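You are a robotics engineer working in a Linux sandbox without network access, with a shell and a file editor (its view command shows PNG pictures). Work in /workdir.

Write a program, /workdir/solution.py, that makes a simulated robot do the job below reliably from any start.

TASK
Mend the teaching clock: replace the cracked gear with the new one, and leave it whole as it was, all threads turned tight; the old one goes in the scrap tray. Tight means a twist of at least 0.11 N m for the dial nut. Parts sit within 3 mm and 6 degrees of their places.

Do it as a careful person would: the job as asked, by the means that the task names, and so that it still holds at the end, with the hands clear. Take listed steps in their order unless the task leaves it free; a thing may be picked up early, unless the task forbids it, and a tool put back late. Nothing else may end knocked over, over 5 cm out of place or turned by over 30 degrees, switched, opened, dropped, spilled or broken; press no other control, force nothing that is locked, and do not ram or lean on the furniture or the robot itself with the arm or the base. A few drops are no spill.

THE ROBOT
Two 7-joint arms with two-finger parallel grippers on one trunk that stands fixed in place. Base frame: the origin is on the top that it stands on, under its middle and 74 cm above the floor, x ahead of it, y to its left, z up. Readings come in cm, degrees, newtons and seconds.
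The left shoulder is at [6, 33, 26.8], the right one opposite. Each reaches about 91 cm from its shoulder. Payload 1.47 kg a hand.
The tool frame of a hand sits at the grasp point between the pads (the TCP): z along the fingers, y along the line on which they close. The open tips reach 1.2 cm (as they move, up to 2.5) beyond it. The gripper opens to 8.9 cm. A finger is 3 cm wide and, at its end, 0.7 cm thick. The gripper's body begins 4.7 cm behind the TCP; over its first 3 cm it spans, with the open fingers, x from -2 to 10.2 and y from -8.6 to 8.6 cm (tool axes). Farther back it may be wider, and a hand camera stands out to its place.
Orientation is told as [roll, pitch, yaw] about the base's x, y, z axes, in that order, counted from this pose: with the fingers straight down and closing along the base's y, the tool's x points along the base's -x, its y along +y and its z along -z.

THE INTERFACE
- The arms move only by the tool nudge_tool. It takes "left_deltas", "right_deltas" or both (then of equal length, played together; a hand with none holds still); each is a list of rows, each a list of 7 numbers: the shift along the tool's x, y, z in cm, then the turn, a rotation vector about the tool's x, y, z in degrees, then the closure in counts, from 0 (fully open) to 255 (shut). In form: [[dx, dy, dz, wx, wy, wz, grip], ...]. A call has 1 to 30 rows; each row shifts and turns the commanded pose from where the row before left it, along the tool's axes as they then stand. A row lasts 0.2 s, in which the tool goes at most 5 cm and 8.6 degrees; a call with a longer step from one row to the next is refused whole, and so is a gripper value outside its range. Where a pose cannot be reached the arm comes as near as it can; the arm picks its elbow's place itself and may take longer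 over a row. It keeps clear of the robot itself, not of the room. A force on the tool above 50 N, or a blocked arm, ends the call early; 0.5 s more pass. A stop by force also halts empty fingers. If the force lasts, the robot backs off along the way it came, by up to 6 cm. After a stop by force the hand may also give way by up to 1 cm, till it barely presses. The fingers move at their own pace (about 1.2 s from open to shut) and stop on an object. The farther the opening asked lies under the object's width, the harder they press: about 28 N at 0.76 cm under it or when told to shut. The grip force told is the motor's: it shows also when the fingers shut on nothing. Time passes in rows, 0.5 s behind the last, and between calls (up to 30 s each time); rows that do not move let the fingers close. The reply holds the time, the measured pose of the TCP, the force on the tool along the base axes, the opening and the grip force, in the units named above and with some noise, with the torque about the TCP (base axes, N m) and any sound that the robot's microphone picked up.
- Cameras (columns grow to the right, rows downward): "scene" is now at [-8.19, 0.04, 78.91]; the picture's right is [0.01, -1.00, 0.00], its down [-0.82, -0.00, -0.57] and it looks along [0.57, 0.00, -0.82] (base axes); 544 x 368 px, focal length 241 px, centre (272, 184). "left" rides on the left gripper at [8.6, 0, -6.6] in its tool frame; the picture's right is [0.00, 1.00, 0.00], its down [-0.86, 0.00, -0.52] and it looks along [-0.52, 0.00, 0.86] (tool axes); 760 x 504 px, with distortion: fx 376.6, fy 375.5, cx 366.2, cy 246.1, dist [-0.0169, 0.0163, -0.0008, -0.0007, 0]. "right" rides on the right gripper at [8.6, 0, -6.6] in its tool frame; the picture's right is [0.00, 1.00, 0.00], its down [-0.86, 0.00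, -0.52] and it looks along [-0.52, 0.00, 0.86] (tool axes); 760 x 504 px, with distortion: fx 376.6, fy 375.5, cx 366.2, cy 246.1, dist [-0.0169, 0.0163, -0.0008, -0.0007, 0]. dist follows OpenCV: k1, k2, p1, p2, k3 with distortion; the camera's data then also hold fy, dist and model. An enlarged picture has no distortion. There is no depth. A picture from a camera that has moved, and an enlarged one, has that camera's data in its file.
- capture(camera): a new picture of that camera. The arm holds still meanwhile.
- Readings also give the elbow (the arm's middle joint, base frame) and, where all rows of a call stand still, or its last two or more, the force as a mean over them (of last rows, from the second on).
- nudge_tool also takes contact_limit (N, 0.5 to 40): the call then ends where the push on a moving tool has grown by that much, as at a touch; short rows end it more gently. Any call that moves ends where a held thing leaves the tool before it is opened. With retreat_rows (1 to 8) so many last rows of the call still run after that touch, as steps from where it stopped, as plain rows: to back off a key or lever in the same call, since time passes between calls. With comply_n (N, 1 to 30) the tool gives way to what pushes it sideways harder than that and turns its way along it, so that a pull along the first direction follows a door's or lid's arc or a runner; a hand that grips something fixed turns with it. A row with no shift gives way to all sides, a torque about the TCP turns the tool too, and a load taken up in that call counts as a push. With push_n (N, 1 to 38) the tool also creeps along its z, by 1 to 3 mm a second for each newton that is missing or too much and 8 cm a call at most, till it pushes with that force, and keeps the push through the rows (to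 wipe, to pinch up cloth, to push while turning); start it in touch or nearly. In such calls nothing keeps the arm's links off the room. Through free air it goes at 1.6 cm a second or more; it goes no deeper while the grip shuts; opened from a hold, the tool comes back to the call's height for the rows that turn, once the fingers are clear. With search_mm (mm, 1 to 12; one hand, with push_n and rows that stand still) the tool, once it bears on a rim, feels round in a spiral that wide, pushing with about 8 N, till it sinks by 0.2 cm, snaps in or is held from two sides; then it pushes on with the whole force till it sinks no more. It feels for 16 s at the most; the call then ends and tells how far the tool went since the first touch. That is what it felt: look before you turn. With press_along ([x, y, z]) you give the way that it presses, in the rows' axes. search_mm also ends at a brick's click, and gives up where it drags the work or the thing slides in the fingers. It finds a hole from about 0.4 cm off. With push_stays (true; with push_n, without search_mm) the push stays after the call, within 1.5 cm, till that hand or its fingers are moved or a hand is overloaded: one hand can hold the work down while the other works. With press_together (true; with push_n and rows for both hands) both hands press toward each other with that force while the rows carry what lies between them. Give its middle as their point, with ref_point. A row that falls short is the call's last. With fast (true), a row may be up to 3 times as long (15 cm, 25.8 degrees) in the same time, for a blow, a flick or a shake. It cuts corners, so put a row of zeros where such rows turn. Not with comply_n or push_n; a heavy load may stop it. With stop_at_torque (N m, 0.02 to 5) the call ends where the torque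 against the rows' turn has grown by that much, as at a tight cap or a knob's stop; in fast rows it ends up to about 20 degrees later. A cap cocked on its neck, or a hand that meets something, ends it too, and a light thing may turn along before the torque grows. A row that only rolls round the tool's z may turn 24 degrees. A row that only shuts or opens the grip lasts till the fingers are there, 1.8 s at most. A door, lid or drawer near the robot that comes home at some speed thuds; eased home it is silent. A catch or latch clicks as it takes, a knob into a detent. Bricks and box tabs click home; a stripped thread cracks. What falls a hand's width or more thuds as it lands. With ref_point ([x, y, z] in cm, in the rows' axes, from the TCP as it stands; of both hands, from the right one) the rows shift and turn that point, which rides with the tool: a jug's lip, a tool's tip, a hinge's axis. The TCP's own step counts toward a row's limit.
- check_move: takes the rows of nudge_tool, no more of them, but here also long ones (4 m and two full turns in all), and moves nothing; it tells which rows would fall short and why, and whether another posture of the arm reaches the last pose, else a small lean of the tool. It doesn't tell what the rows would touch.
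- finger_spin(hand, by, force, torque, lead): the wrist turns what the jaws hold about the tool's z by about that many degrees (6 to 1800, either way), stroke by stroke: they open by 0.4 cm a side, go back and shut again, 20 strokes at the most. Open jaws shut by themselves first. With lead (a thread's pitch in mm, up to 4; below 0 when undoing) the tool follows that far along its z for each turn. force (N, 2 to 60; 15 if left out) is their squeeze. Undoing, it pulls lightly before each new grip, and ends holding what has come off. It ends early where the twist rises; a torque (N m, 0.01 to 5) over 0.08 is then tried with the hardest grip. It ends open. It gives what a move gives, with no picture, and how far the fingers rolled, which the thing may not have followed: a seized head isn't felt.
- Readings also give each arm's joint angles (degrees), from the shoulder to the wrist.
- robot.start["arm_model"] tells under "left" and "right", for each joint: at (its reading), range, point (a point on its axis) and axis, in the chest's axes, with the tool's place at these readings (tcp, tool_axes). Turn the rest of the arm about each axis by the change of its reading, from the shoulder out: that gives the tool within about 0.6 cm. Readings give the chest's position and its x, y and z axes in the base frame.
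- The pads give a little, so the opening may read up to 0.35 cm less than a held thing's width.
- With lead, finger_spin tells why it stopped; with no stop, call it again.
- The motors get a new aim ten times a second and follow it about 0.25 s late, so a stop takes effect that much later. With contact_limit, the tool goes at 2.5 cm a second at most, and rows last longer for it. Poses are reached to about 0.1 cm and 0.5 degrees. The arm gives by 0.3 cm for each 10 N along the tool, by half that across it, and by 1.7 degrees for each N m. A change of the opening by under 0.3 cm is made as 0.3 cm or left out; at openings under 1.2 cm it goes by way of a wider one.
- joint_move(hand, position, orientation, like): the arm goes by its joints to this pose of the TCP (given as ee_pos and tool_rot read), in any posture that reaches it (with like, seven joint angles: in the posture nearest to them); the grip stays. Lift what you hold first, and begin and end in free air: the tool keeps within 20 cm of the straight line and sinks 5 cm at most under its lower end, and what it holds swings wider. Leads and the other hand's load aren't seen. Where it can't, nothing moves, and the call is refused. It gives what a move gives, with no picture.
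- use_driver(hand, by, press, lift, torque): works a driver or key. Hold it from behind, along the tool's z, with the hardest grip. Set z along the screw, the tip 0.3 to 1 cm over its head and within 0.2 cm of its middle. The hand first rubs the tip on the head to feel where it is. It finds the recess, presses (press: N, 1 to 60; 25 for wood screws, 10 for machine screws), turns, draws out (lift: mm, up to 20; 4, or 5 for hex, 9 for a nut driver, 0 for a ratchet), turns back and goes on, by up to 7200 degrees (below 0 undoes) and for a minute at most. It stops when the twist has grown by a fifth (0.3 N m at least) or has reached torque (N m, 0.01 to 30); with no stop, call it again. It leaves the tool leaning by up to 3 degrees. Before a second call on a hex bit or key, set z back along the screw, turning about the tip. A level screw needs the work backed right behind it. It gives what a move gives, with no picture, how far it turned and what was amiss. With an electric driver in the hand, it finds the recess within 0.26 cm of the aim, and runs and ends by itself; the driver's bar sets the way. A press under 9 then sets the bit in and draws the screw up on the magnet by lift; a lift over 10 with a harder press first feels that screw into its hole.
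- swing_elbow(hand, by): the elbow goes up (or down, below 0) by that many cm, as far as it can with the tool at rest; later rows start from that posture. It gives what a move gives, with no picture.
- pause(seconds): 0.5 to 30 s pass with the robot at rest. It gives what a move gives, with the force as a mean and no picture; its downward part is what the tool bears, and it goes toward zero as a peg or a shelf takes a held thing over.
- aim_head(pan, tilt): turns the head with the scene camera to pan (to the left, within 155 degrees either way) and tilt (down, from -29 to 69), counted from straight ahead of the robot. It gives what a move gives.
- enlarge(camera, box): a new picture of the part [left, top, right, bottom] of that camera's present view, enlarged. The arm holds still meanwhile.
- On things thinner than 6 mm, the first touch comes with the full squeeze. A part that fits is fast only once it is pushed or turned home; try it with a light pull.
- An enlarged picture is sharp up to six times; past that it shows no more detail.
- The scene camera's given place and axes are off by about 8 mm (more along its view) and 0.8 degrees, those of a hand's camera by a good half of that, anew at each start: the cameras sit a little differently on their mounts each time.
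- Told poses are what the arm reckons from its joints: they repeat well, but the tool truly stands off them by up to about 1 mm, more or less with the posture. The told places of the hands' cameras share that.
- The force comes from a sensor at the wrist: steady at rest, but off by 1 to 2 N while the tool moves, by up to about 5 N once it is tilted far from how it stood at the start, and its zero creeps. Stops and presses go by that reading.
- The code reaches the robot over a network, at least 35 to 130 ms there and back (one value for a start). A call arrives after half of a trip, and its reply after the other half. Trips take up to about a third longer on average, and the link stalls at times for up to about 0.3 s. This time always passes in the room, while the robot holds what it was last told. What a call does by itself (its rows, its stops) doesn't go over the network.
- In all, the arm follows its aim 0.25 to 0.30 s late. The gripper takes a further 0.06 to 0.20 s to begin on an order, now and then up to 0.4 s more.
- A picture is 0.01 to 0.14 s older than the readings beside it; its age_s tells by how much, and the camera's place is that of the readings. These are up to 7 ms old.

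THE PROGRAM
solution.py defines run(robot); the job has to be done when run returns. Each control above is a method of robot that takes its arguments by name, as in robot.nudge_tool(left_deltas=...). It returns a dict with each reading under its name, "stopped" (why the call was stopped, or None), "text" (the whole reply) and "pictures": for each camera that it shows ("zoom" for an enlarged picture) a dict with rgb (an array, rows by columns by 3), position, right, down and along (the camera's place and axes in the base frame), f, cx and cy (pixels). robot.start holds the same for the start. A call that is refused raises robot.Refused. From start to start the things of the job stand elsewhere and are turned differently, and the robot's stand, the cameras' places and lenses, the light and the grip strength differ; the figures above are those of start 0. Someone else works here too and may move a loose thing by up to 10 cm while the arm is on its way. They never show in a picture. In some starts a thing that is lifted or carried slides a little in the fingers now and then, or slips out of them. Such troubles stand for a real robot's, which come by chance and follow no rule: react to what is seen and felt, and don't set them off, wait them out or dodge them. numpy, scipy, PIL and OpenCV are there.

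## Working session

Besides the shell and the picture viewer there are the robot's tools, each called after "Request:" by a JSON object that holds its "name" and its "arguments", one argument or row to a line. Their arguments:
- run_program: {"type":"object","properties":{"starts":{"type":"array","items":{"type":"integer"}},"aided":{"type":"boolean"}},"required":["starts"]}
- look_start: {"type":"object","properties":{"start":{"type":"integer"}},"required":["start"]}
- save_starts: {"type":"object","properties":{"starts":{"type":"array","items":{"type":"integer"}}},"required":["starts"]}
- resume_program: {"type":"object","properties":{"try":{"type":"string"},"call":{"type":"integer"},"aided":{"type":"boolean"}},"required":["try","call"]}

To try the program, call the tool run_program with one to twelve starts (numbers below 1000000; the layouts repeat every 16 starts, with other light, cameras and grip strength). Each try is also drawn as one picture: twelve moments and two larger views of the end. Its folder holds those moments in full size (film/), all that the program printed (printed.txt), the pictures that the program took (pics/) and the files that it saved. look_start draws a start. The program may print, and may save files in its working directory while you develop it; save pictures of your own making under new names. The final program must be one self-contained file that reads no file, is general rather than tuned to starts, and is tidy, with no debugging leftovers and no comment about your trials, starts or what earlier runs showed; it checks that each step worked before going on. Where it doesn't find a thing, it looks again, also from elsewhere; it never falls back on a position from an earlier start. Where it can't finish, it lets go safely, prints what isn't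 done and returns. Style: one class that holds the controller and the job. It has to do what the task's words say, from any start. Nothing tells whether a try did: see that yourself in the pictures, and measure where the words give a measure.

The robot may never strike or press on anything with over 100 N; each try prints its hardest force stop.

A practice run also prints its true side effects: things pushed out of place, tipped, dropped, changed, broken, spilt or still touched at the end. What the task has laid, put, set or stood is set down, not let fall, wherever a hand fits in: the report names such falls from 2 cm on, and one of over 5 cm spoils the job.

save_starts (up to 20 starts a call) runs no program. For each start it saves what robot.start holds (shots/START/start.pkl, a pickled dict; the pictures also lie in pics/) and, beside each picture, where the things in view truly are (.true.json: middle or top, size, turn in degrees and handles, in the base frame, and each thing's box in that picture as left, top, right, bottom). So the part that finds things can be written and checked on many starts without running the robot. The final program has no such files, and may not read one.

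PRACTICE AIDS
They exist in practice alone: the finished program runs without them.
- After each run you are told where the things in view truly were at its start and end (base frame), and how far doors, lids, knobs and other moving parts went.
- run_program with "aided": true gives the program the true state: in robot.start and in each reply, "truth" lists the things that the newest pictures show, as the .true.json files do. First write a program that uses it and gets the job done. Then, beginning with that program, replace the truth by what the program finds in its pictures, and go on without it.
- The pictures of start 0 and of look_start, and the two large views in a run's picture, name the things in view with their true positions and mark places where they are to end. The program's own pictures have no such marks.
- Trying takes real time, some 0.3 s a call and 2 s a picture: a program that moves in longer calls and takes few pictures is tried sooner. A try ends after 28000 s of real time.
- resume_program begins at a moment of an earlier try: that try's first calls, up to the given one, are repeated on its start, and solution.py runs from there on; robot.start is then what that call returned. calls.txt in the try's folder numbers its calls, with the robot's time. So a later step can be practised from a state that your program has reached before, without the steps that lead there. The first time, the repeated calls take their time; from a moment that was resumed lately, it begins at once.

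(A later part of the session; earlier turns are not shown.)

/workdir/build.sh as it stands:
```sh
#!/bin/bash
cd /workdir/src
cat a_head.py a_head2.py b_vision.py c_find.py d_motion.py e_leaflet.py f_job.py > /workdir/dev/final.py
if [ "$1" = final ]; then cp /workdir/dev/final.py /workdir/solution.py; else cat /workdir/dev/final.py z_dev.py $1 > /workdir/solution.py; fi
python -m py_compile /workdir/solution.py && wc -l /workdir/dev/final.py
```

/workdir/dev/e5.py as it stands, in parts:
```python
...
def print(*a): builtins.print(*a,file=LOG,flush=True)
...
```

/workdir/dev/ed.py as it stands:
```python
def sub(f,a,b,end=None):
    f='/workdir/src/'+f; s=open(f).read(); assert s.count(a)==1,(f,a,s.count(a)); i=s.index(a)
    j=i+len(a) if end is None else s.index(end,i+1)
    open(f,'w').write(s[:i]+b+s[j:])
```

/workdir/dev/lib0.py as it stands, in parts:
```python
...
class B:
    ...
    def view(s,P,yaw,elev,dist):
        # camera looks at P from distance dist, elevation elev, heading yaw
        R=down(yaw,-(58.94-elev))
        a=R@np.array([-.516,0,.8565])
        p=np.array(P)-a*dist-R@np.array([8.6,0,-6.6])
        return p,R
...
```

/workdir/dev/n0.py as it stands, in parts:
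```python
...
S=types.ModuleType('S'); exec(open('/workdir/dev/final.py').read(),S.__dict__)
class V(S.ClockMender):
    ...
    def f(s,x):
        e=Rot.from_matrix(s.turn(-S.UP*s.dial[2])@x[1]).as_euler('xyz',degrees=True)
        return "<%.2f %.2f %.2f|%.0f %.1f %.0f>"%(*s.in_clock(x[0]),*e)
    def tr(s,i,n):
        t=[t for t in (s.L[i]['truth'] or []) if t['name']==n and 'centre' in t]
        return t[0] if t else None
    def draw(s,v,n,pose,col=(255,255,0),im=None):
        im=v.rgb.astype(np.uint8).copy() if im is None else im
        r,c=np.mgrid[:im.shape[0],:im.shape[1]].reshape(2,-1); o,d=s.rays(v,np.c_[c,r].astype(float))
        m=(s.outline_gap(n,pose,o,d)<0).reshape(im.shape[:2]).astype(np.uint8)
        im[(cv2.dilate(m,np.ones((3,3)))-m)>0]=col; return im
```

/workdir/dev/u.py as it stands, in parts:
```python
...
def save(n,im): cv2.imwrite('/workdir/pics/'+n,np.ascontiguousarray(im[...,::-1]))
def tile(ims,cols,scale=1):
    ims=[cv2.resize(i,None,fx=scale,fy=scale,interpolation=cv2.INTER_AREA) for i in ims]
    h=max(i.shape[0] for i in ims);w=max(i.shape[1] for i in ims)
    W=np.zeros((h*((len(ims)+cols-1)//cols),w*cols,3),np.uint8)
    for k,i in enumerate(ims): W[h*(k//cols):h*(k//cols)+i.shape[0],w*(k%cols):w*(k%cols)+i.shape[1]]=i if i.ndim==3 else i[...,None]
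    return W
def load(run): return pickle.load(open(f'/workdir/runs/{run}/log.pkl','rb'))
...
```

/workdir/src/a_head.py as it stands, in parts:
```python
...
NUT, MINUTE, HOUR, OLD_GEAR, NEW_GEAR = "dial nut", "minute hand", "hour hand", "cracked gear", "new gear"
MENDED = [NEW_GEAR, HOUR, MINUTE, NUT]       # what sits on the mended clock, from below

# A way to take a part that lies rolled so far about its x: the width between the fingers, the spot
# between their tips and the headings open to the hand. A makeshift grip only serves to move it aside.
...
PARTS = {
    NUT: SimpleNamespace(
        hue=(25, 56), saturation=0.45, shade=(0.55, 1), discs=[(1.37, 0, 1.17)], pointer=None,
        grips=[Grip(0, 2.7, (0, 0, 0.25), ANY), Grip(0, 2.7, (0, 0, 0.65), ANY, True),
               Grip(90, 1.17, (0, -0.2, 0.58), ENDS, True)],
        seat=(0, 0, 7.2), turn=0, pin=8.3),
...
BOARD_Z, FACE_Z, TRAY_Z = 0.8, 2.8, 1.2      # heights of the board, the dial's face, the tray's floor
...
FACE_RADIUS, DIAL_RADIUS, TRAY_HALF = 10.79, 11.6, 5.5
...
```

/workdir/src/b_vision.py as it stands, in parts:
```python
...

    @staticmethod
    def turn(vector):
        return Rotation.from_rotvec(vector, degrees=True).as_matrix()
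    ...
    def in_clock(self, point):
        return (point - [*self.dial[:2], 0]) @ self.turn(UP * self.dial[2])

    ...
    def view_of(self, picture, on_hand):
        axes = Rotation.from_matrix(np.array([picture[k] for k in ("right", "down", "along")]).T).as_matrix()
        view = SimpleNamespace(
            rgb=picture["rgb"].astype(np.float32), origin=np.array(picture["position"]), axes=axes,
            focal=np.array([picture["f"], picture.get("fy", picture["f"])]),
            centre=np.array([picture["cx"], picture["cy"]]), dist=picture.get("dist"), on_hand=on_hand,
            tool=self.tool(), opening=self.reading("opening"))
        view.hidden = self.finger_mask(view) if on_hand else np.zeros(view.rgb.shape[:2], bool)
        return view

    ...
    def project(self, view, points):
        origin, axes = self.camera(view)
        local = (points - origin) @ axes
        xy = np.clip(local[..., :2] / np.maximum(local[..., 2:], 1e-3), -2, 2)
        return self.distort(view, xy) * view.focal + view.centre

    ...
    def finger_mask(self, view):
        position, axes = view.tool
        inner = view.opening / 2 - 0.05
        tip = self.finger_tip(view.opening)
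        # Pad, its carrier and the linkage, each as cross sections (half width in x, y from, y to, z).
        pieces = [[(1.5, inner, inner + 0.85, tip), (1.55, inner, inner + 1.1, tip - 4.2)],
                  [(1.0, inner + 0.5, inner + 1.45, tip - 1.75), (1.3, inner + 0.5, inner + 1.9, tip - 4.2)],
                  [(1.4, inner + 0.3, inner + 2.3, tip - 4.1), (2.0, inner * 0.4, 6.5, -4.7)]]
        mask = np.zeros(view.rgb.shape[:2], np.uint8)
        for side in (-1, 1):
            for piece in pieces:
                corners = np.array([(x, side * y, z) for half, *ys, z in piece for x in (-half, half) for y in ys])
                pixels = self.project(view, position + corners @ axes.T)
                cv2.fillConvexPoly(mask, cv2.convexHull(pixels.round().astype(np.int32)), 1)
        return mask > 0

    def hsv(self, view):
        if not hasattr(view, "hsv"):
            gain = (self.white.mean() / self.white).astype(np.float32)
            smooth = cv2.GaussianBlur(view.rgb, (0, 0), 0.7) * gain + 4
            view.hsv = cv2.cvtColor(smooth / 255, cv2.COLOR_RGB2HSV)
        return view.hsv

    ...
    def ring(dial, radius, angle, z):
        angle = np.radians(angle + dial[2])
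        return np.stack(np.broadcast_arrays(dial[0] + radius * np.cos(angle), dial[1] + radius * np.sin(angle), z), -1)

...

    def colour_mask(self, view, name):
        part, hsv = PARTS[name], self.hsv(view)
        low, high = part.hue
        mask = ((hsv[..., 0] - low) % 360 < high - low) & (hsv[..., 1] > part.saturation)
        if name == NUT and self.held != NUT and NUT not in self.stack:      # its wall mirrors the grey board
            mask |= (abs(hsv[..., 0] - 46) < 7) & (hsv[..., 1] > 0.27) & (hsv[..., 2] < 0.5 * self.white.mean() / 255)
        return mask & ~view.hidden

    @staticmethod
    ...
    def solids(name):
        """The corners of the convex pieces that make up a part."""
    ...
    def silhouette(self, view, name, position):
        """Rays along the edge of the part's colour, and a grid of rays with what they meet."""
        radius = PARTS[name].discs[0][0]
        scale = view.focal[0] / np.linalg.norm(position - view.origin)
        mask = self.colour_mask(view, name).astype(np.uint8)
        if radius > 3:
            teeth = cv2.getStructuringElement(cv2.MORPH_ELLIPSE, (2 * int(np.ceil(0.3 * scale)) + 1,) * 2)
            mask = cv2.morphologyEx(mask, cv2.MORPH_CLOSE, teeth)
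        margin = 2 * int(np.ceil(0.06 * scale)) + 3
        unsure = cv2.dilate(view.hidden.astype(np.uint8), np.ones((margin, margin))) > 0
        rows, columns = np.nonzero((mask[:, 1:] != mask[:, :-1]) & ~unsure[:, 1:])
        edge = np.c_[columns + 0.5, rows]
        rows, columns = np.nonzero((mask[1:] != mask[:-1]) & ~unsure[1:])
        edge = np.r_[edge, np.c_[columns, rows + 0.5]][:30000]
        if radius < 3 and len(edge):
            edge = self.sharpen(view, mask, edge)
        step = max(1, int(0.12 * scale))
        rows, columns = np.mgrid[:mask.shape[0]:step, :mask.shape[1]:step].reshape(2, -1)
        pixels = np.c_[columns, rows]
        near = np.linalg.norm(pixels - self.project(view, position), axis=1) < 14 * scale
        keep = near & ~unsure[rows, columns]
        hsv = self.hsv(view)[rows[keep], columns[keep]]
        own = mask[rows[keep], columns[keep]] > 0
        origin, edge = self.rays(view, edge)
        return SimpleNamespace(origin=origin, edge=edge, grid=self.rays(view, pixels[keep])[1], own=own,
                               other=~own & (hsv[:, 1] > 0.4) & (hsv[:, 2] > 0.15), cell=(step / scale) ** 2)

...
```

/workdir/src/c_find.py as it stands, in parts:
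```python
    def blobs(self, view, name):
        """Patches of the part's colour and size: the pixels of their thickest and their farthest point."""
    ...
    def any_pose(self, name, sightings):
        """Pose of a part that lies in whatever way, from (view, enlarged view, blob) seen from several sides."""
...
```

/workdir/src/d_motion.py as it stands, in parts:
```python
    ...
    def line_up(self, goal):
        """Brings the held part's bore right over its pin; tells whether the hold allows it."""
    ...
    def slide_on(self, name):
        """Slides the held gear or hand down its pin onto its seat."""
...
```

View /workdir/pics/c.png

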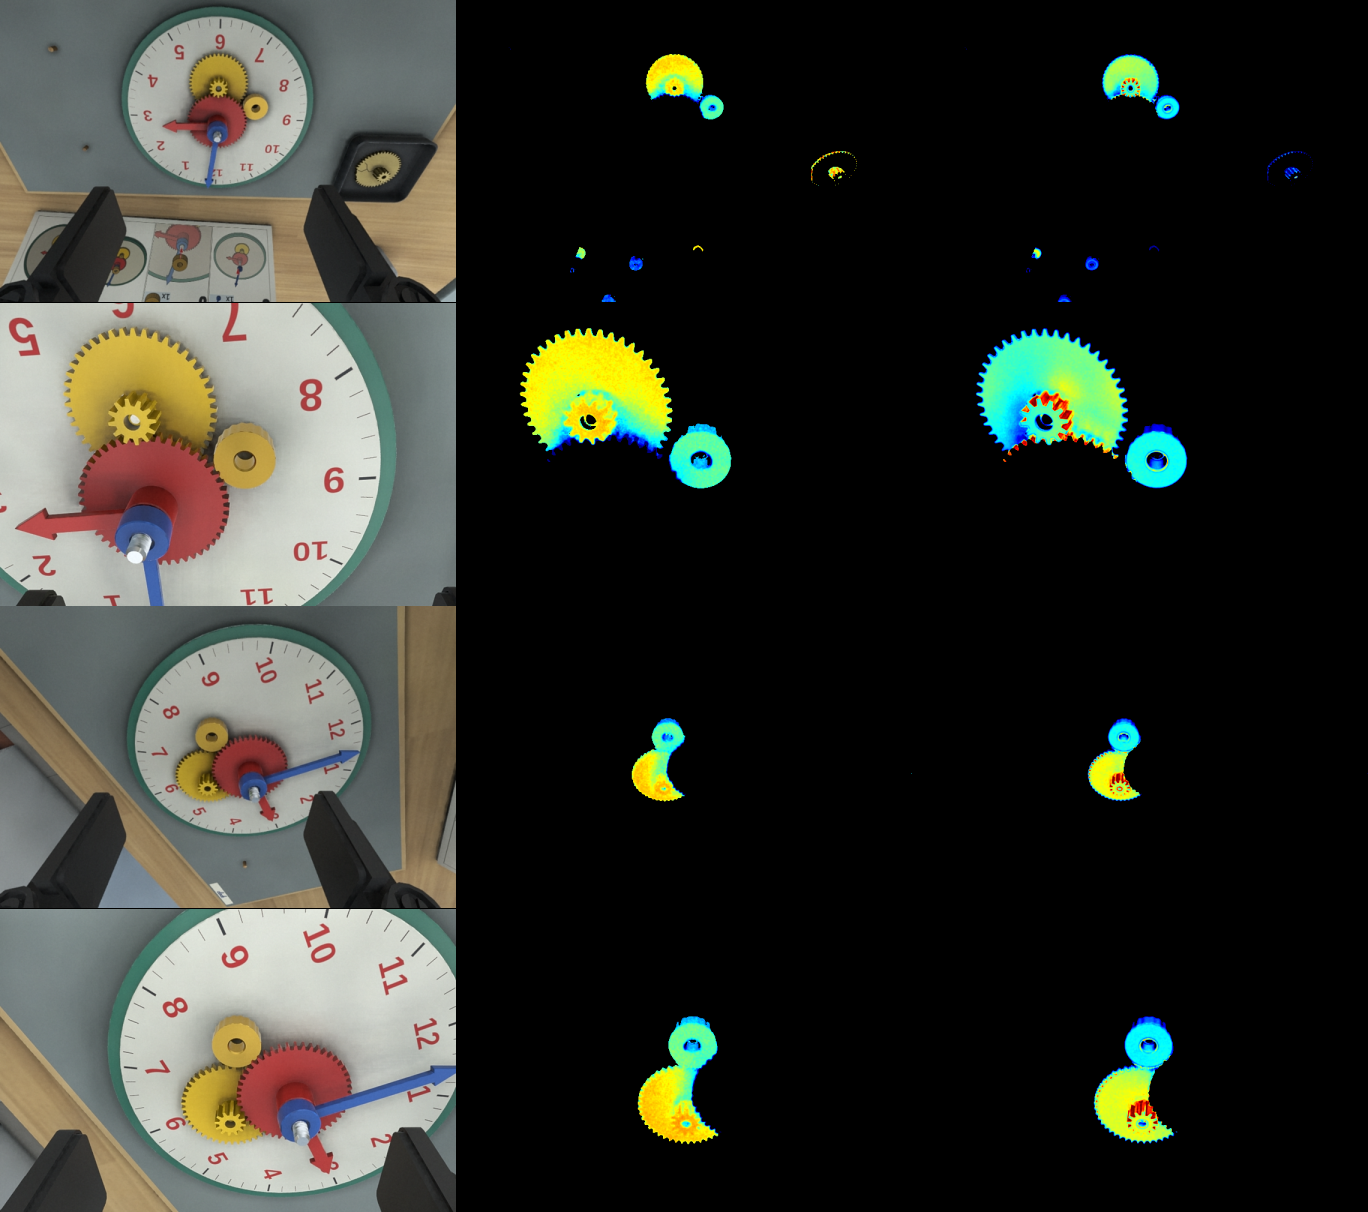

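```bash
cd /workdir/src; PYTHONPATH=../dev python - <<'E'
from ed import sub
sub('b_vision.py','''    def colour_mask(self, view, name):
''','''    def blind(self, view, name):
        """The pixels that tell nothing of a part: the fingers and, if it is loose, known parts of its colour."""
        mask = view.hidden.astype(np.uint8)
        if name in YELLOW and name not in (*self.stack, self.held):
            for other in (YELLOW & set(self.poses)) - self.strays - {name, self.held}:
                position, axes = self.poses[other]
                for corners in self.solids(other):
                    pixels = self.project(view, position + 1.04 * corners @ axes.T)
                    cv2.fillConvexPoly(mask, cv2.convexHull(pixels.round().astype(np.int32)), 1)
        return mask

    def colour_mask(self, view, name):
''')
sub('b_vision.py','''        return mask & ~view.hidden
''','''        return mask & (self.blind(view, name) == 0)
''')
sub('b_vision.py','cv2.dilate(view.hidden.astype(np.uint8), np.ones((margin, margin)))','cv2.dilate(self.blind(view, name), np.ones((margin, margin)))')
sub('a_head.py','''from below
''','''from below
YELLOW = {NUT, OLD_GEAR, NEW_GEAR}           # parts that are hard to tell apart by their colour
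''')
E
cd ..; ./build.sh; cd dev; export OMP_NUM_THREADS=1; cat > n51.py <<'E'
from n0 import *
m=V('035_start104'); ims=[]
st=pickle.load(open('/workdir/runs/035_start104/states.pkl','rb')); d=pickle.loads(st[229]); 
for k in ('poses','stack','strays','misfits','held'): setattr(m,k,d[k])
print(m.stack,m.strays)
sight=[]
for i in (47,49,51):
    v=m.v(i); c=m.v(i+1); b=m.blobs(v,S.NUT)
    print(i,[(m.in_clock(x.spot).round(1),round(x.misfit,2)) for x in b]); sight.append((v,c,b[0]))
pose,match=m.any_pose(S.NUT,sight); print(m.f(pose),match, m.in_clock(np.array([43.4,-2.3,3.4])))
for v,c,b in sight:
    ims+=[m.draw(c,S.NUT,pose,(0,255,0)),(c.rgb*(0.3+0.7*m.colour_mask(c,S.NUT)[...,None])).astype(np.uint8)]
save('c.png',tile(ims,2,.7))
c=sight[0][1]; h=m.hsv(c)
for r in range(195,222,4): print([tuple(h[r,x].round(2)) for x in (385,410,440)])
print(m.white)
E
python n51.py | sed 's/np.float32//g'
```

```text
1748 /workdir/dev/final.py
['new gear', 'hour hand', 'minute hand'] {'dial nut'}
47 [(array([-4.2, -1. ,  1.8]), np.float64(0.11))]
49 [(array([-1.9, -0.9,  9.3]), np.float64(0.51))]
51 [(array([-3.8, -2.1,  1.8]), np.float64(0.01))]
<-4.48 -1.82 2.87|12 0.0 103> 0.922879177377892 [-4.327 -1.715  3.4  ]
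[((43.03), (0.04), (0.48)), ((38.57), (0.02), (0.55)), ((64.56), (0.02), (0.64))]
[((33.77), (0.04), (0.45)), ((36.98), (0.16), (0.45)), ((47.96), (0.01), (0.64))]
[((37.03), (0.2), (0.45)), ((39.72), (0.49), (0.65)), ((41.74), (0.01), (0.61))]
[((39.09), (0.38), (0.65)), ((39.36), (0.5), (0.65)), ((63.27), (0.01), (0.59))]
[((39.73), (0.42), (0.64)), ((39.69), (0.5), (0.65)), ((40.53), (0.18), (0.56))]
[((39.51), (0.43), (0.65)), ((41.94), (0.58), (0.69)), ((39.39), (0.42), (0.65))]
[((42.72), (0.59), (0.63)), ((42.59), (0.63), (0.71)), ((39.61), (0.43), (0.65))]
[150.756 154.252 147.84 ]
```

View /workdir/pics/c.png

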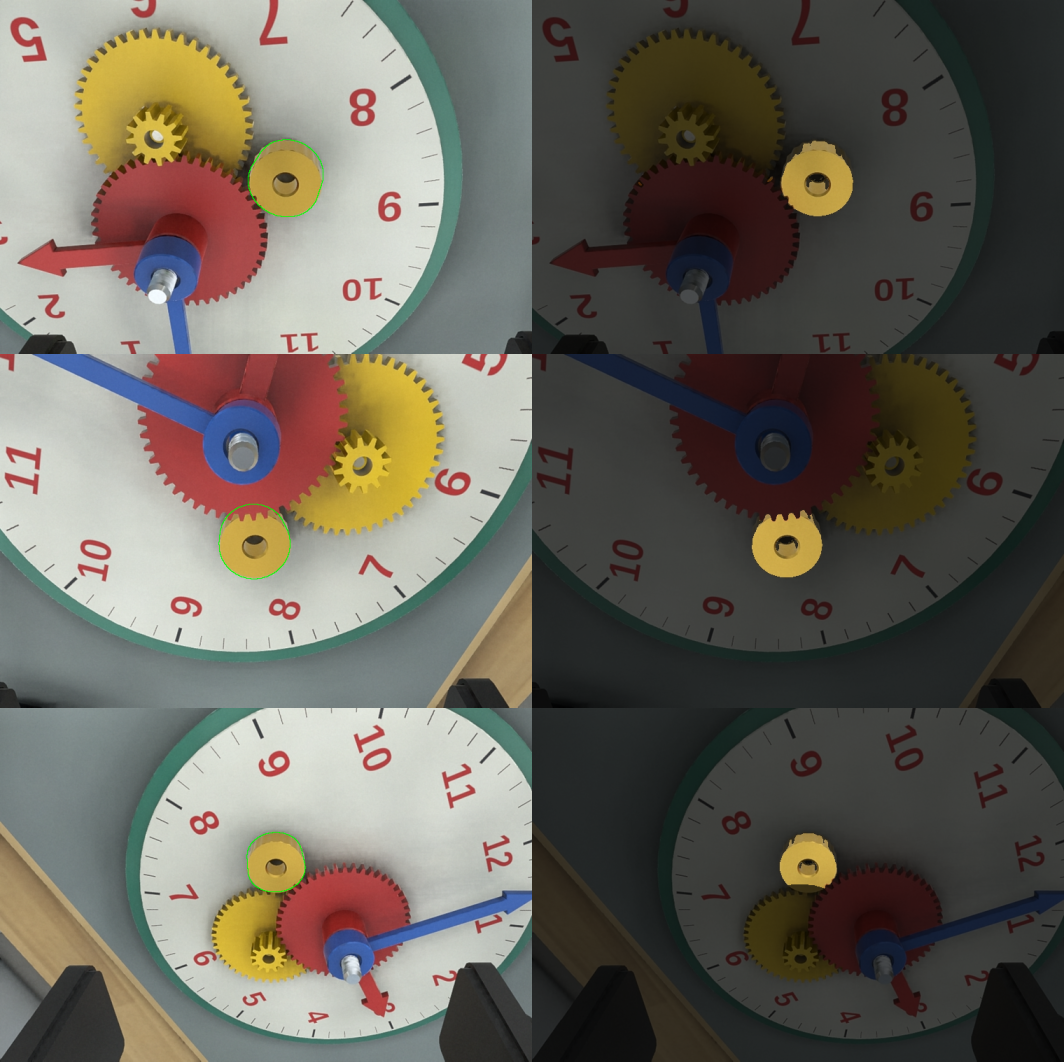

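```bash
cd /workdir/src; PYTHONPATH=../dev python - <<'E'
from ed import sub
s=open('b_vision.py').read()
a=s.index('    def blind('); b=s.index('    @staticmethod\n    @cache')
s=s[:a]+'''    def paint(self, mask, view, corners):
        """Marks the pixels that a convex body covers."""
        return cv2.fillConvexPoly(mask, cv2.convexHull(self.project(view, corners).round().astype(np.int32)), 1)

    def is_loose(self, name):
        return name != self.held and name not in self.stack

    def blind(self, view, name):
        """The pixels that tell nothing of a part: the fingers and, if it is loose, known parts of its colour."""
        mask = view.hidden.astype(np.uint8)
        if name in YELLOW and self.is_loose(name):
            for other in (YELLOW & set(self.poses)) - self.strays - {name, self.held}:
                position, axes = self.poses[other]
                for corners in self.solids(other):
                    self.paint(mask, view, position + 1.04 * corners @ axes.T)
        return mask

    def colour_mask(self, view, name):
        part, (hue, saturation, value) = PARTS[name], np.moveaxis(self.hsv(view), -1, 0)
        low, high = part.hue
        mask = ((hue - low) % 360 < high - low) & (saturation > part.saturation)
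        if name == NUT and self.is_loose(NUT):       # its wall mirrors the grey board or the white face
            rim = self.ring(self.dial, FACE_RADIUS, np.arange(0, 360, 15), FACE_Z)
            on_face = (abs(hue - 44) < 9) & (self.paint(np.zeros(mask.shape, np.uint8), view, rim) > 0)
            on_board = (abs(hue - 46) < 7) & (value < 0.5 * self.white.mean() / 255)
            mask |= (saturation > 0.27) & (on_face | on_board)
        return mask & (self.blind(view, name) == 0)

'''+s[b:]
open('b_vision.py','w').write(s)
sub('b_vision.py','''                pixels = self.project(view, position + corners @ axes.T)
                cv2.fillConvexPoly(mask, cv2.convexHull(pixels.round().astype(np.int32)), 1)
''','''                self.paint(mask, view, position + corners @ axes.T)
''')
# move paint next to sample
s=open('b_vision.py').read()
a=s.index('    def paint('); b=s.index('    def is_loose(')
p=s[a:b]; s=s[:a]+s[b:]
k=s.index('    @staticmethod\n    def finger_tip')
s=s[:k]+p+s[k:]
open('b_vision.py','w').write(s)
E
cd ..; ./build.sh; cd dev; export OMP_NUM_THREADS=1; python n51.py | head -5;  awk '/put_on\(minute hand/{f=1} f' ../runs/035_start94/log.txt | cut -c1-200 | head -90
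```

```text
1756 /workdir/dev/final.py
['new gear', 'hour hand', 'minute hand'] {'dial nut'}
47 [(array([-4.2, -1. ,  1.8]), np.float64(0.15))]
49 [(array([-1.9, -0.9,  9.3]), np.float64(0.49))]
51 [(array([-3.8, -2.1,  1.8]), np.float64(0.06))]
<-4.35 -1.80 2.80|0 0.0 123> 0.9665220086794792 [-4.327 -1.715  3.4  ]
> t=320 #197 put_on(minute hand)
 > t=320 #197 approach(minute hand,<0.00 0.00 5.98|0.0 0.0 90.0>)
  . #198 t=321.4 n2  <-0.12 0.10 13.18|-179.8 -0.3 0.0> roll 79 F[-0.1, 0.0, -0.1] Mz 0.00 op 3.48 ql48,25,-21,102,10,55,72  
  . #199 t=324.4 n11  <16.23 1.59 13.18|179.5 -0.0 -89.6> roll -27 F[0.0, 0.1, 0.0] Mz -0.01 op 3.48 ql19,31,-7,91,5,59,-30  
  . #200 t=327.8 n14 cont=6 <16.29 1.54 6.46|179.8 -0.4 -90.0> roll -27 F[0.2, 0.0, 0.6] Mz 0.00 op 3.48 ql19,36,-6,94,6,50,-30  
  = look_for(minute hand,v37,<16.23 1.52 0.81|0.3 0.5 90.1>,(0.60,0.60,0.04,2)) (<16.25 1.50 0.82|-0.3 0.5 90.1>,0.93)
 = approach grasp(r0 w2.2 (0, 0, 0.25) c4 o3.6 hold[0.  0.  2.8][180.   0. 180.])
 > t=328 #201 close_on(minute hand,grasp(r0 w2.2 (0, 0, 0.25) c4 o3.6 hold[0.  0.  2.8][180.   0. 180.]))
  . #202 t=330.2 n8 cont=5 <16.28 1.47 3.73|-179.6 -0.6 -90.0> roll -27 F[-0.2, 0.0, 0.4] Mz 0.00 op 3.48 ql20,39,-8,95,7,46,-31  
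  . #203 t=331.6 n1  <16.28 1.47 3.71|-179.6 -0.6 -90.0> roll -27 F[0.0, 0.1, 0.6] Mz 0.00 op 2.20 ql20,39,-8,95,7,46,-31  
 = close_on True
 > t=332 #203 lift()
  . #204 t=333.1 n4 cont=7 <16.27 1.45 4.92|-179.6 -0.6 -90.0> roll -27 F[0.1, -0.1, 0.2] Mz -0.01 op 2.20 ql20,38,-8,95,7,47,-31  
  . #205 t=334.3 n3  <16.25 1.51 13.10|-179.7 -0.5 -89.9> roll -27 F[-0.1, 0.1, -0.1] Mz -0.01 op 2.20 ql20,30,-8,92,5,57,-30  
 > t=334 #205 slide_on(minute hand)
  . #206 t=336.1 n6  <0.05 -0.05 13.32|-179.8 -0.2 -89.9> roll -11 F[0.4, 0.2, -0.1] Mz -0.01 op 2.20 ql33,23,-4,103,2,54,-12  
  > t=336 #206 line_up(arr)
   = check_hold() (v38,True) hold [-0.31  0.23  3.14] [  1.1  -4.2 176.7] at <-0.17 0.25 10.17|-2.9 1.0 93.3>
   = follow_dial(v38) None dial [55.19  5.59 49.59]
   . #209 t=337.9 n1  <0.34 -0.41 12.95|176.9 0.6 -93.4> roll -15 F[0.0, -0.2, 0.1] Mz 0.00 op 2.20 ql30,25,-3,100,5,57,-19  
   . #210 t=338.7 n1  <0.32 -0.32 11.76|177.4 0.8 -93.4> roll -15 F[-0.5, -0.1, 0.4] Mz 0.01 op 2.20 ql31,26,-3,100,4,55,-18  
   = check_hold() (v40,True) hold [-0.39  0.1   3.19] [ -0.3  -5.9 175.6] at <0.11 0.14 8.58|-1.3 -1.1 90.9>
   = follow_dial(v40) None dial [55.19  5.61 49.62]
   . #213 t=340.5 n1  <0.29 -0.46 11.73|176.3 -0.4 -94.0> roll -16 F[-0.1, -0.1, 0.2] Mz 0.00 op 2.20 ql30,26,-2,101,6,54,-20  
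   . #214 t=341.3 n1  <0.24 -0.35 11.71|176.3 -0.4 -94.4> roll -16 F[-0.1, -0.2, 0.3] Mz 0.00 op 2.20 ql30,26,-2,101,6,54,-21  
   . #215 t=342.1 n1  <0.38 -0.43 11.76|176.3 -0.4 -94.4> roll -16 F[-0.2, 0.0, 0.3] Mz 0.00 op 2.20 ql30,26,-2,101,6,54,-21  
   . #216 t=342.9 n1  <0.21 -0.34 11.68|175.8 -0.6 -94.4> roll -16 F[-0.1, 0.1, 0.2] Mz 0.00 op 2.20 ql29,26,-2,102,6,54,-21  
   . #217 t=343.8 n1  <0.28 -0.42 11.72|176.1 0.1 -93.9> roll -15 F[0.1, 0.2, 0.1] Mz 0.00 op 2.20 ql30,26,-2,101,6,55,-20  
  = line_up True
  . #218 t=345.6 n18 cont=4 <0.30 -0.47 11.12|176.0 0.1 -93.9> roll -15 F[-0.1, 0.3, 1.0] Mz 0.00 op 2.20 ql30,27,-2,101,6,54,-20 STOP the force on the tool changed by as mu 
  . #219 t=346.4 n1  <0.27 -0.44 11.53|176.0 0.1 -93.9> roll -15 F[0.0, -0.2, 0.2] Mz 0.00 op 2.20 ql30,26,-2,101,6,54,-20  
  > t=346 #219 line_up(arr)
   = check_hold() (v42,True) hold [-0.46  0.06  3.2 ] [ -0.4  -7.4 175.4] at <0.01 0.04 8.34|-0.9 -0.5 90.5>
   = follow_dial(v42) None dial [55.2   5.6  49.61]
   . #222 t=348.3 n1  <0.33 -0.47 11.83|175.5 -0.7 -94.7> roll -16 F[0.0, 0.1, 0.3] Mz 0.00 op 2.20 ql29,26,-2,101,6,54,-22  
   . #223 t=349.1 n1  <0.34 -0.46 11.68|174.8 -0.4 -94.2> roll -16 F[0.0, 0.1, 0.3] Mz 0.00 op 2.20 ql29,26,-2,101,7,55,-22  
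  = line_up True
  . #224 t=350.9 n18 cont=4 <0.32 -0.45 11.13|174.8 -0.4 -94.2> roll -16 F[0.0, 0.0, 0.7] Mz 0.00 op 2.20 ql29,27,-2,101,7,54,-22 STOP the force on the tool changed by as mu 
  . #225 t=356.9 n3 push=7sear=3 <0.13 -0.33 10.52|175.7 -0.9 -94.0> roll -15 F[0.9, 0.1, 0.4] Mz 0.00 op 2.12 ql29,26,-2,103,6,52,-21 STOP it sank and bears again, or is held fr 
  . #226 t=358.1 n11 cont=4 <0.13 -0.33 10.52|175.7 -0.9 -94.0> roll -15 F[0.5, -0.2, 0.3] Mz 0.00 op 2.12 ql29,26,-2,103,6,52,-21 STOP the force on the tool changed by as mu 
  . #227 t=363.3 n3 push=7sear=3 <0.16 -0.38 10.40|175.4 -0.6 -94.1> roll -16 F[0.1, 0.1, 0.9] Mz -0.01 op 2.04 ql29,27,-1,102,6,52,-21 STOP it sank and bears again, or is held fr 
  . #228 t=364.5 n10 cont=4 <0.16 -0.38 10.40|175.4 -0.6 -94.1> roll -16 F[0.0, 0.2, 0.7] Mz -0.01 op 2.04 ql29,27,-1,102,6,52,-21 STOP the force on the tool changed by as mu 
  . #229 t=371.6 n3 push=7sear=3 <0.09 -0.30 10.37|176.2 -1.6 -93.8> roll -15 F[0.4, 0.2, 0.2] Mz -0.01 op 2.04 ql29,26,-1,104,6,50,-20 STOP it sank and bears again, or is held fr 
  . #230 t=372.8 n10 cont=4 <0.09 -0.30 10.37|176.3 -1.6 -93.8> roll -15 F[0.0, -0.2, 0.4] Mz -0.01 op 2.04 ql29,26,-1,104,6,50,-20 STOP the force on the tool changed by as mu 
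  . #231 t=380.8 n3 push=7sear=3 <0.04 -0.23 10.31|177.3 -3.2 -93.7> roll -15 F[0.4, 0.1, 0.6] Mz -0.01 op 2.04 ql29,25,-1,106,5,47,-20 STOP it sank and bears again, or is held fr 
  . #232 t=382.0 n9 cont=4 <0.04 -0.23 10.31|177.3 -3.2 -93.7> roll -15 F[-0.2, -0.2, 0.7] Mz -0.01 op 2.04 ql29,25,-1,106,5,47,-20 STOP the force on the tool changed by as mu 
  . #233 t=390.5 n3 push=7sear=3 <0.01 -0.17 10.19|177.9 -4.2 -93.3> roll -15 F[0.4, 0.0, 0.6] Mz -0.01 op 2.04 ql29,24,-1,108,5,45,-19 STOP it sank and bears again, or is held fr 
  . #234 t=391.7 n9 cont=4 <0.01 -0.17 10.19|178.0 -4.1 -93.3> roll -15 F[0.4, 0.1, 0.4] Mz -0.01 op 2.04 ql29,24,-1,108,5,45,-19 STOP the force on the tool changed by as mu 
  . #235 t=403.9 n3 push=7sear=3 <0.10 -0.10 9.83|176.9 -5.2 -94.1> roll -16 F[-0.4, -0.3, 0.9] Mz 0.00 op 2.04 ql27,24,1,109,6,43,-21 STOP it sank and bears again, or is held fr 
 = slide_on False
 . #236 t=406.4 n9 cont=10 <0.15 -0.09 13.16|176.9 -5.2 -94.1> roll -16 F[0.1, -0.2, 0.2] Mz -0.01 op 2.04 ql27,21,1,107,6,48,-21  
 > t=406 #236 park()
  = free_place(minute hand,()) <16.31 1.63 0.80|0.0 0.0 90.0>
  . #237 t=408.3 n6  <16.60 1.14 13.19|175.3 -0.5 -94.4> roll -31 F[-0.3, -0.3, 0.4] Mz 0.00 op 2.04 ql14,33,-3,86,6,62,-36  
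  = check_hold() (v44,True) hold [-0.86  0.16  3.93] [ -40.8   10.  -169.5] at <16.18 2.00 9.28|-3.4 27.6 80.4>
  > t=408 #239 lower(<16.31 1.63 0.80|0.0 0.0 90.0>)
   . #240 t=410.8 n5  <16.91 -0.51 13.55|174.9 18.0 -88.6> roll -24 F[0.2, 0.3, 0.8] Mz 0.02 op 2.04 ql17,59,-5,40,2,99,-25 STOP the arm was blocked (upper arm on some 
  ! lower Blocked('the arm was stopped: stopped in row 5 (left hand): the arm was blocked (upper arm on something outside); the commanded pose is now the measured one')
 ! park Blocked('the arm was stopped: stopped in row 5 (left hand): the arm was blocked (upper arm on something outside); the commanded pose is now the measured one')
! put_on Blocked('the arm was stopped: stopped in row 5 (left hand): the arm was blocked (upper arm on something outside); the commanded pose is now the measured one')
> t=411 #240 note_block()
 . #241 t=412.9 n3  <11.44 10.51 13.42|174.8 18.0 -88.6> roll -24 F[0.2, 0.3, 0.0] Mz 0.01 op 2.04 ql20,26,-6,96,-0,76,-24  
> t=413 #241 park()
 = free_place(minute hand,()) <16.31 1.63 0.80|0.0 0.0 90.0>
 . #242 t=414.9 n7  <14.84 -0.57 13.16|174.0 27.3 -136.0> roll -68 F[0.0, 0.0, -0.3] Mz -0.01 op 2.04 ql25,52,-2,57,-20,90,-58  
 = check_hold() (v46,True) hold [-1.32  0.27  4.37] [ -41.     3.6 -165.7] at <16.61 2.14 9.93|5.1 1.2 37.3>
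 > t=415 #244 lower(<16.31 1.63 0.80|0.0 0.0 40.0>)
  . #245 t=416.6 n1  <14.45 -0.92 13.11|-180.0 27.4 -130.4> roll -65 F[0.2, 0.3, 0.2] Mz 0.01 op 2.04 ql26,48,-3,64,-21,85,-52  
  . #246 t=418.4 n2  <14.44 -0.91 7.31|-180.0 28.1 -130.4> roll -65 F[-0.4, 0.2, 0.1] Mz -0.03 op 2.04 ql26,52,-3,66,-22,79,-49  
  . #247 t=420.4 n7 cont=5 <14.46 -1.04 4.80|179.8 27.7 -130.6> roll -65 F[0.0, 0.2, 0.0] Mz 0.00 op 2.04 ql26,54,-2,66,-21,77,-49  
  . #248 t=422.6 n8 cont=3 <14.42 -0.95 3.86|179.7 27.7 -130.6> roll -65 F[0.0, 0.0, -0.1] Mz 0.00 op 2.04 ql26,55,-2,67,-21,76,-48  
  . #249 t=423.9 n1  <14.43 -0.96 3.86|179.8 27.7 -130.6> roll -65 F[-0.1, 0.2, -0.1] Mz -0.01 op 3.36 ql26,55,-2,67,-21,76,-48  
  . #250 t=424.9 n2  <13.55 -1.95 6.32|179.7 27.7 -130.6> roll -64 F[0.4, 0.1, -0.6] Mz 0.03 op 3.36 ql27,55,-2,63,-21,80,-49  
  = look_for(minute hand,v48,<16.28 1.66 0.80|0.0 0.0 40.0>,(0.60,0.60,0.04,2)) (<15.49 0.38 0.78|0.3 -0.5 51.4>,0.75)
 = lower True
> t=425 #251 put_on(minute hand)
 > t=425 #251 approach(minute hand,<0.00 0.00 5.98|0.0 0.0 90.0>)
  . #252 t=426.7 n3  <13.48 -1.93 13.21|179.7 27.6 -130.6> roll -64 F[0.1, 0.1, -0.1] Mz -0.01 op 3.64 ql27,51,-2,59,-21,87,-52  
  . #253 t=428.2 n4  <15.43 0.26 13.25|179.7 1.0 -128.6> roll -64 F[-0.1, -0.4, 0.3] Mz 0.00 op 3.64 ql10,33,6,88,-4,60,-62  
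  . #254 t=431.6 n14 cont=6 <15.56 0.37 6.28|179.5 0.5 -128.6> roll -64 F[-0.1, -0.1, 0.1] Mz 0.00 op 3.64 ql10,38,6,91,-5,52,-62  
  = look_for(minute hand,v49,<15.49 0.38 0.78|0.3 -0.5 51.4>,(0.60,0.60,0.04,2)) (<15.44 0.35 0.79|0.3 -2.5 71.7>,0.63)
  > t=432 #255 locate(minute hand)
   > t=432 #255 search(minute hand)
    . #256 t=433.7 n3  <15.54 0.38 13.27|179.5 0.6 -128.6> roll -64 F[0.1, -0.2, 0.2] Mz 0.00 op 8.84 ql10,33,6,88,-4,60,-62  
    . #257 t=436.0 n8  <14.97 1.60 22.07|180.0 -0.3 -64.2> roll -0 F[0.0, -0.5, 0.1] Mz 0.00 op 8.84 ql17,25,-3,85,2,70,-1  
    . #259 t=437.4 n3  <15.45 0.26 15.01|180.0 0.0 -64.3> roll -0 F[0.2, 0.0, 0.5] Mz -0.01 op 8.84 ql19,31,-5,87,3,62,-2  
    . #262 t=441.0 n14  <15.78 0.55 14.94|179.8 -0.1 46.3> roll 110 F[0.1, 0.4, 0.2] Mz 0.00 op 8.80 ql33,33,-24,88,14,62,102  
    . #265 t=447.3 n27  <15.14 0.25 15.01|179.7 -0.4 -174.5> roll -110 F[-0.1, 0.1, -0.1] Mz 0.00 op 8.84 ql4,32,14,87,-8,62,-105  
    = any_pose(minute hand,((v51,v52,v),(v53,v54,v),(v55,v56,v))) (<15.42 0.33 0.80|0.0 0.0 78.0>,0.94)
   = search <15.42 0.33 0.80|0.0 0.0 78.0>
```

View /workdir/pics/c.png

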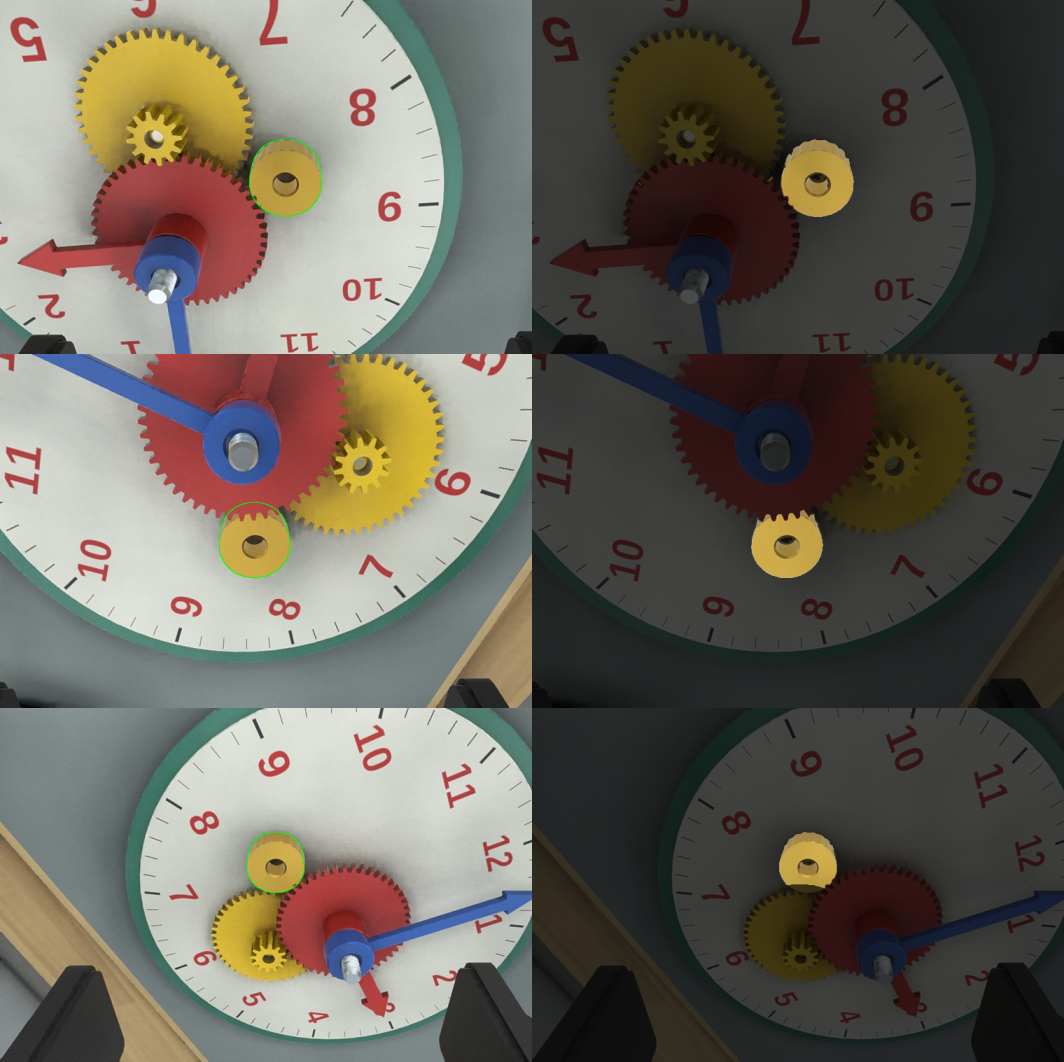

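```bash
cd /workdir/dev; export OMP_NUM_THREADS=1; cat > n52.py <<'E'
from n0 import *
m=V('035_start94'); ims=[]
for i,k in ((39,40),(41,42),(43,44),(45,46)):
    v=m.v(i); hold=m.L[k]['hold']; p,R=v.tool; pose=(p+R@hold[0],R@hold[1])
    t=m.tr(i,S.MINUTE); print(i,m.f(pose),t and (m.in_clock(np.array(t['centre'])).round(2),t['yaw']-m.dial[2],t['tilt'],t['foot_top_z']))
    ims+=[m.draw(v,S.MINUTE,pose,(0,255,0))]
save('c.png',tile(ims,2,.9))
E
python n52.py
python - <<'E'
import glob,re
rows=[]
for f in sorted(glob.glob('/workdir/runs/03[15]_*/log.txt')+glob.glob('/workdir/runs/02[0-9]_*/log.txt')):
    L=open(f).read().split('\n'); i=0
    while i<len(L):
        if '> ' in L[i] and 'slide_on(' in L[i] and L[i].lstrip().startswith('>'):
            j=i+1
            while j<len(L) and not re.match(r' *(=|!) slide_on',L[j]): j+=1
            b='\n'.join(L[i:j+1]); h=re.findall(r'hold \[([^\]]*)\] \[([^\]]*)\]',b)
            name=L[i].split('(')[1][:4]
            if h: rows.append((f.split('/')[3],name,b.count('sear='),b.count('line_up(arr'),L[j].strip()[:22] if j<len(L) else '',[float(x) for x in h[0][0].split()],h[0][1]))
            i=j
        i+=1
from collections import Counter
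for n in ('new ','hour','minu'):
    r=[x for x in rows if x[1]==n]; print(n,len(r),sorted(Counter(x[2] for x in r).items()))
for x in rows:
    nominal={'new ':3.35,'hour':3.3,'minu':2.8}[x[1]]
    if x[2]>1 or abs(x[5][2]-nominal)>.2 or 'True' not in x[4]: print(x)
E
```

```text
39 <-0.17 0.25 10.17|-3 1.0 93> (array([-0.38,  4.12, 10.9 ]), np.float64(95.41088356098649), 2, [10.2, 11.6])
41 <0.11 0.14 8.58|-1 -1.1 91> (array([0.12, 3.89, 9.4 ]), np.float64(91.40811553833704), 3, [8.8, 10.1])
43 <0.01 0.04 8.34|-1 -0.5 91> (array([0.03, 3.81, 9.2 ]), np.float64(91.38446164370181), 5, [8.5, 9.9])
45 <16.18 2.00 9.28|-3 27.6 80> (array([15.25,  5.22, 11.9 ]), np.float64(107.3928290634863), 12, [10.3, 13.5])
new  37 [(0, 24), (1, 9), (2, 2), (3, 1), (5, 1)]
hour 39 [(0, 37), (1, 2)]
minu 39 [(0, 21), (1, 17), (6, 1)]
('021_start65', 'new ', 2, 2, '= slide_on True', [-0.22, 0.1, 3.55], '  4.6 -11.5 -44.8')
('021_start69', 'new ', 1, 2, '= slide_on True', [0.07, 0.06, 3.63], '  -7.5    2.  -149.8')
('021_start78', 'new ', 3, 2, '= slide_on True', [-0.2, 0.22, 3.64], '  5.9 -10.  -59.8')
('029_start11', 'new ', 1, 2, '= slide_on True', [-0.32, 0.05, 3.69], '  4.2 -11.6 -44.9')
('029_start9', 'new ', 1, 2, '= slide_on True', [-0.53, 0.1, 3.78], ' 11.1 -17.3 -59.2')
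('029_start9', 'hour', 0, 1, '= slide_on True', [-0.48, -0.0, 3.87], '  0.4 -20.2   3.7')
('029_start9', 'hour', 0, 1, '= slide_on True', [-0.42, 0.03, 4.0], ' -0.  -18.9   4. ')
('029_start9', 'minu', 1, 2, '= slide_on True', [-0.26, 0.09, 3.08], '   1.5    0.7 -179.4')
('031_start80', 'new ', 0, 2, '= slide_on True', [-0.46, 0.1, 3.71], '  16.3  -14.1 -104.1')
('031_start85', 'new ', 0, 1, '= slide_on True', [0.17, 0.05, 3.6], '  -7.9    2.4 -149.8')
('031_start89', 'new ', 1, 2, '= slide_on True', [-0.48, 0.04, 3.8], '  9.3 -16.6 -59.5')
('035_start105', 'new ', 1, 2, '= slide_on True', [-0.55, -0.03, 3.81], '  9.7 -15.7 -59.4')
('035_start93', 'new ', 1, 2, '= slide_on True', [-0.2, 0.04, 3.56], '  4.3  -6.4 -59.9')
('035_start94', 'new ', 5, 1, '= slide_on True', [-0.35, 0.1, 3.58], '  5.4  -9.8 -59.8')
('035_start94', 'minu', 6, 2, '= slide_on False', [-0.31, 0.23, 3.14], '  1.1  -4.2 176.7')
('035_start94', 'minu', 1, 2, '= slide_on True', [-0.24, 0.19, 3.07], '   0.7    3.6 -178.9')
('035_start95', 'new ', 2, 2, '= slide_on True', [-0.26, 0.11, 3.64], '  5.7 -11.1 -59.8')
('035_start97', 'new ', 0, 2, '= slide_on True', [-0.25, 0.07, 3.59], '  4.6 -10.7 -44.8')
```

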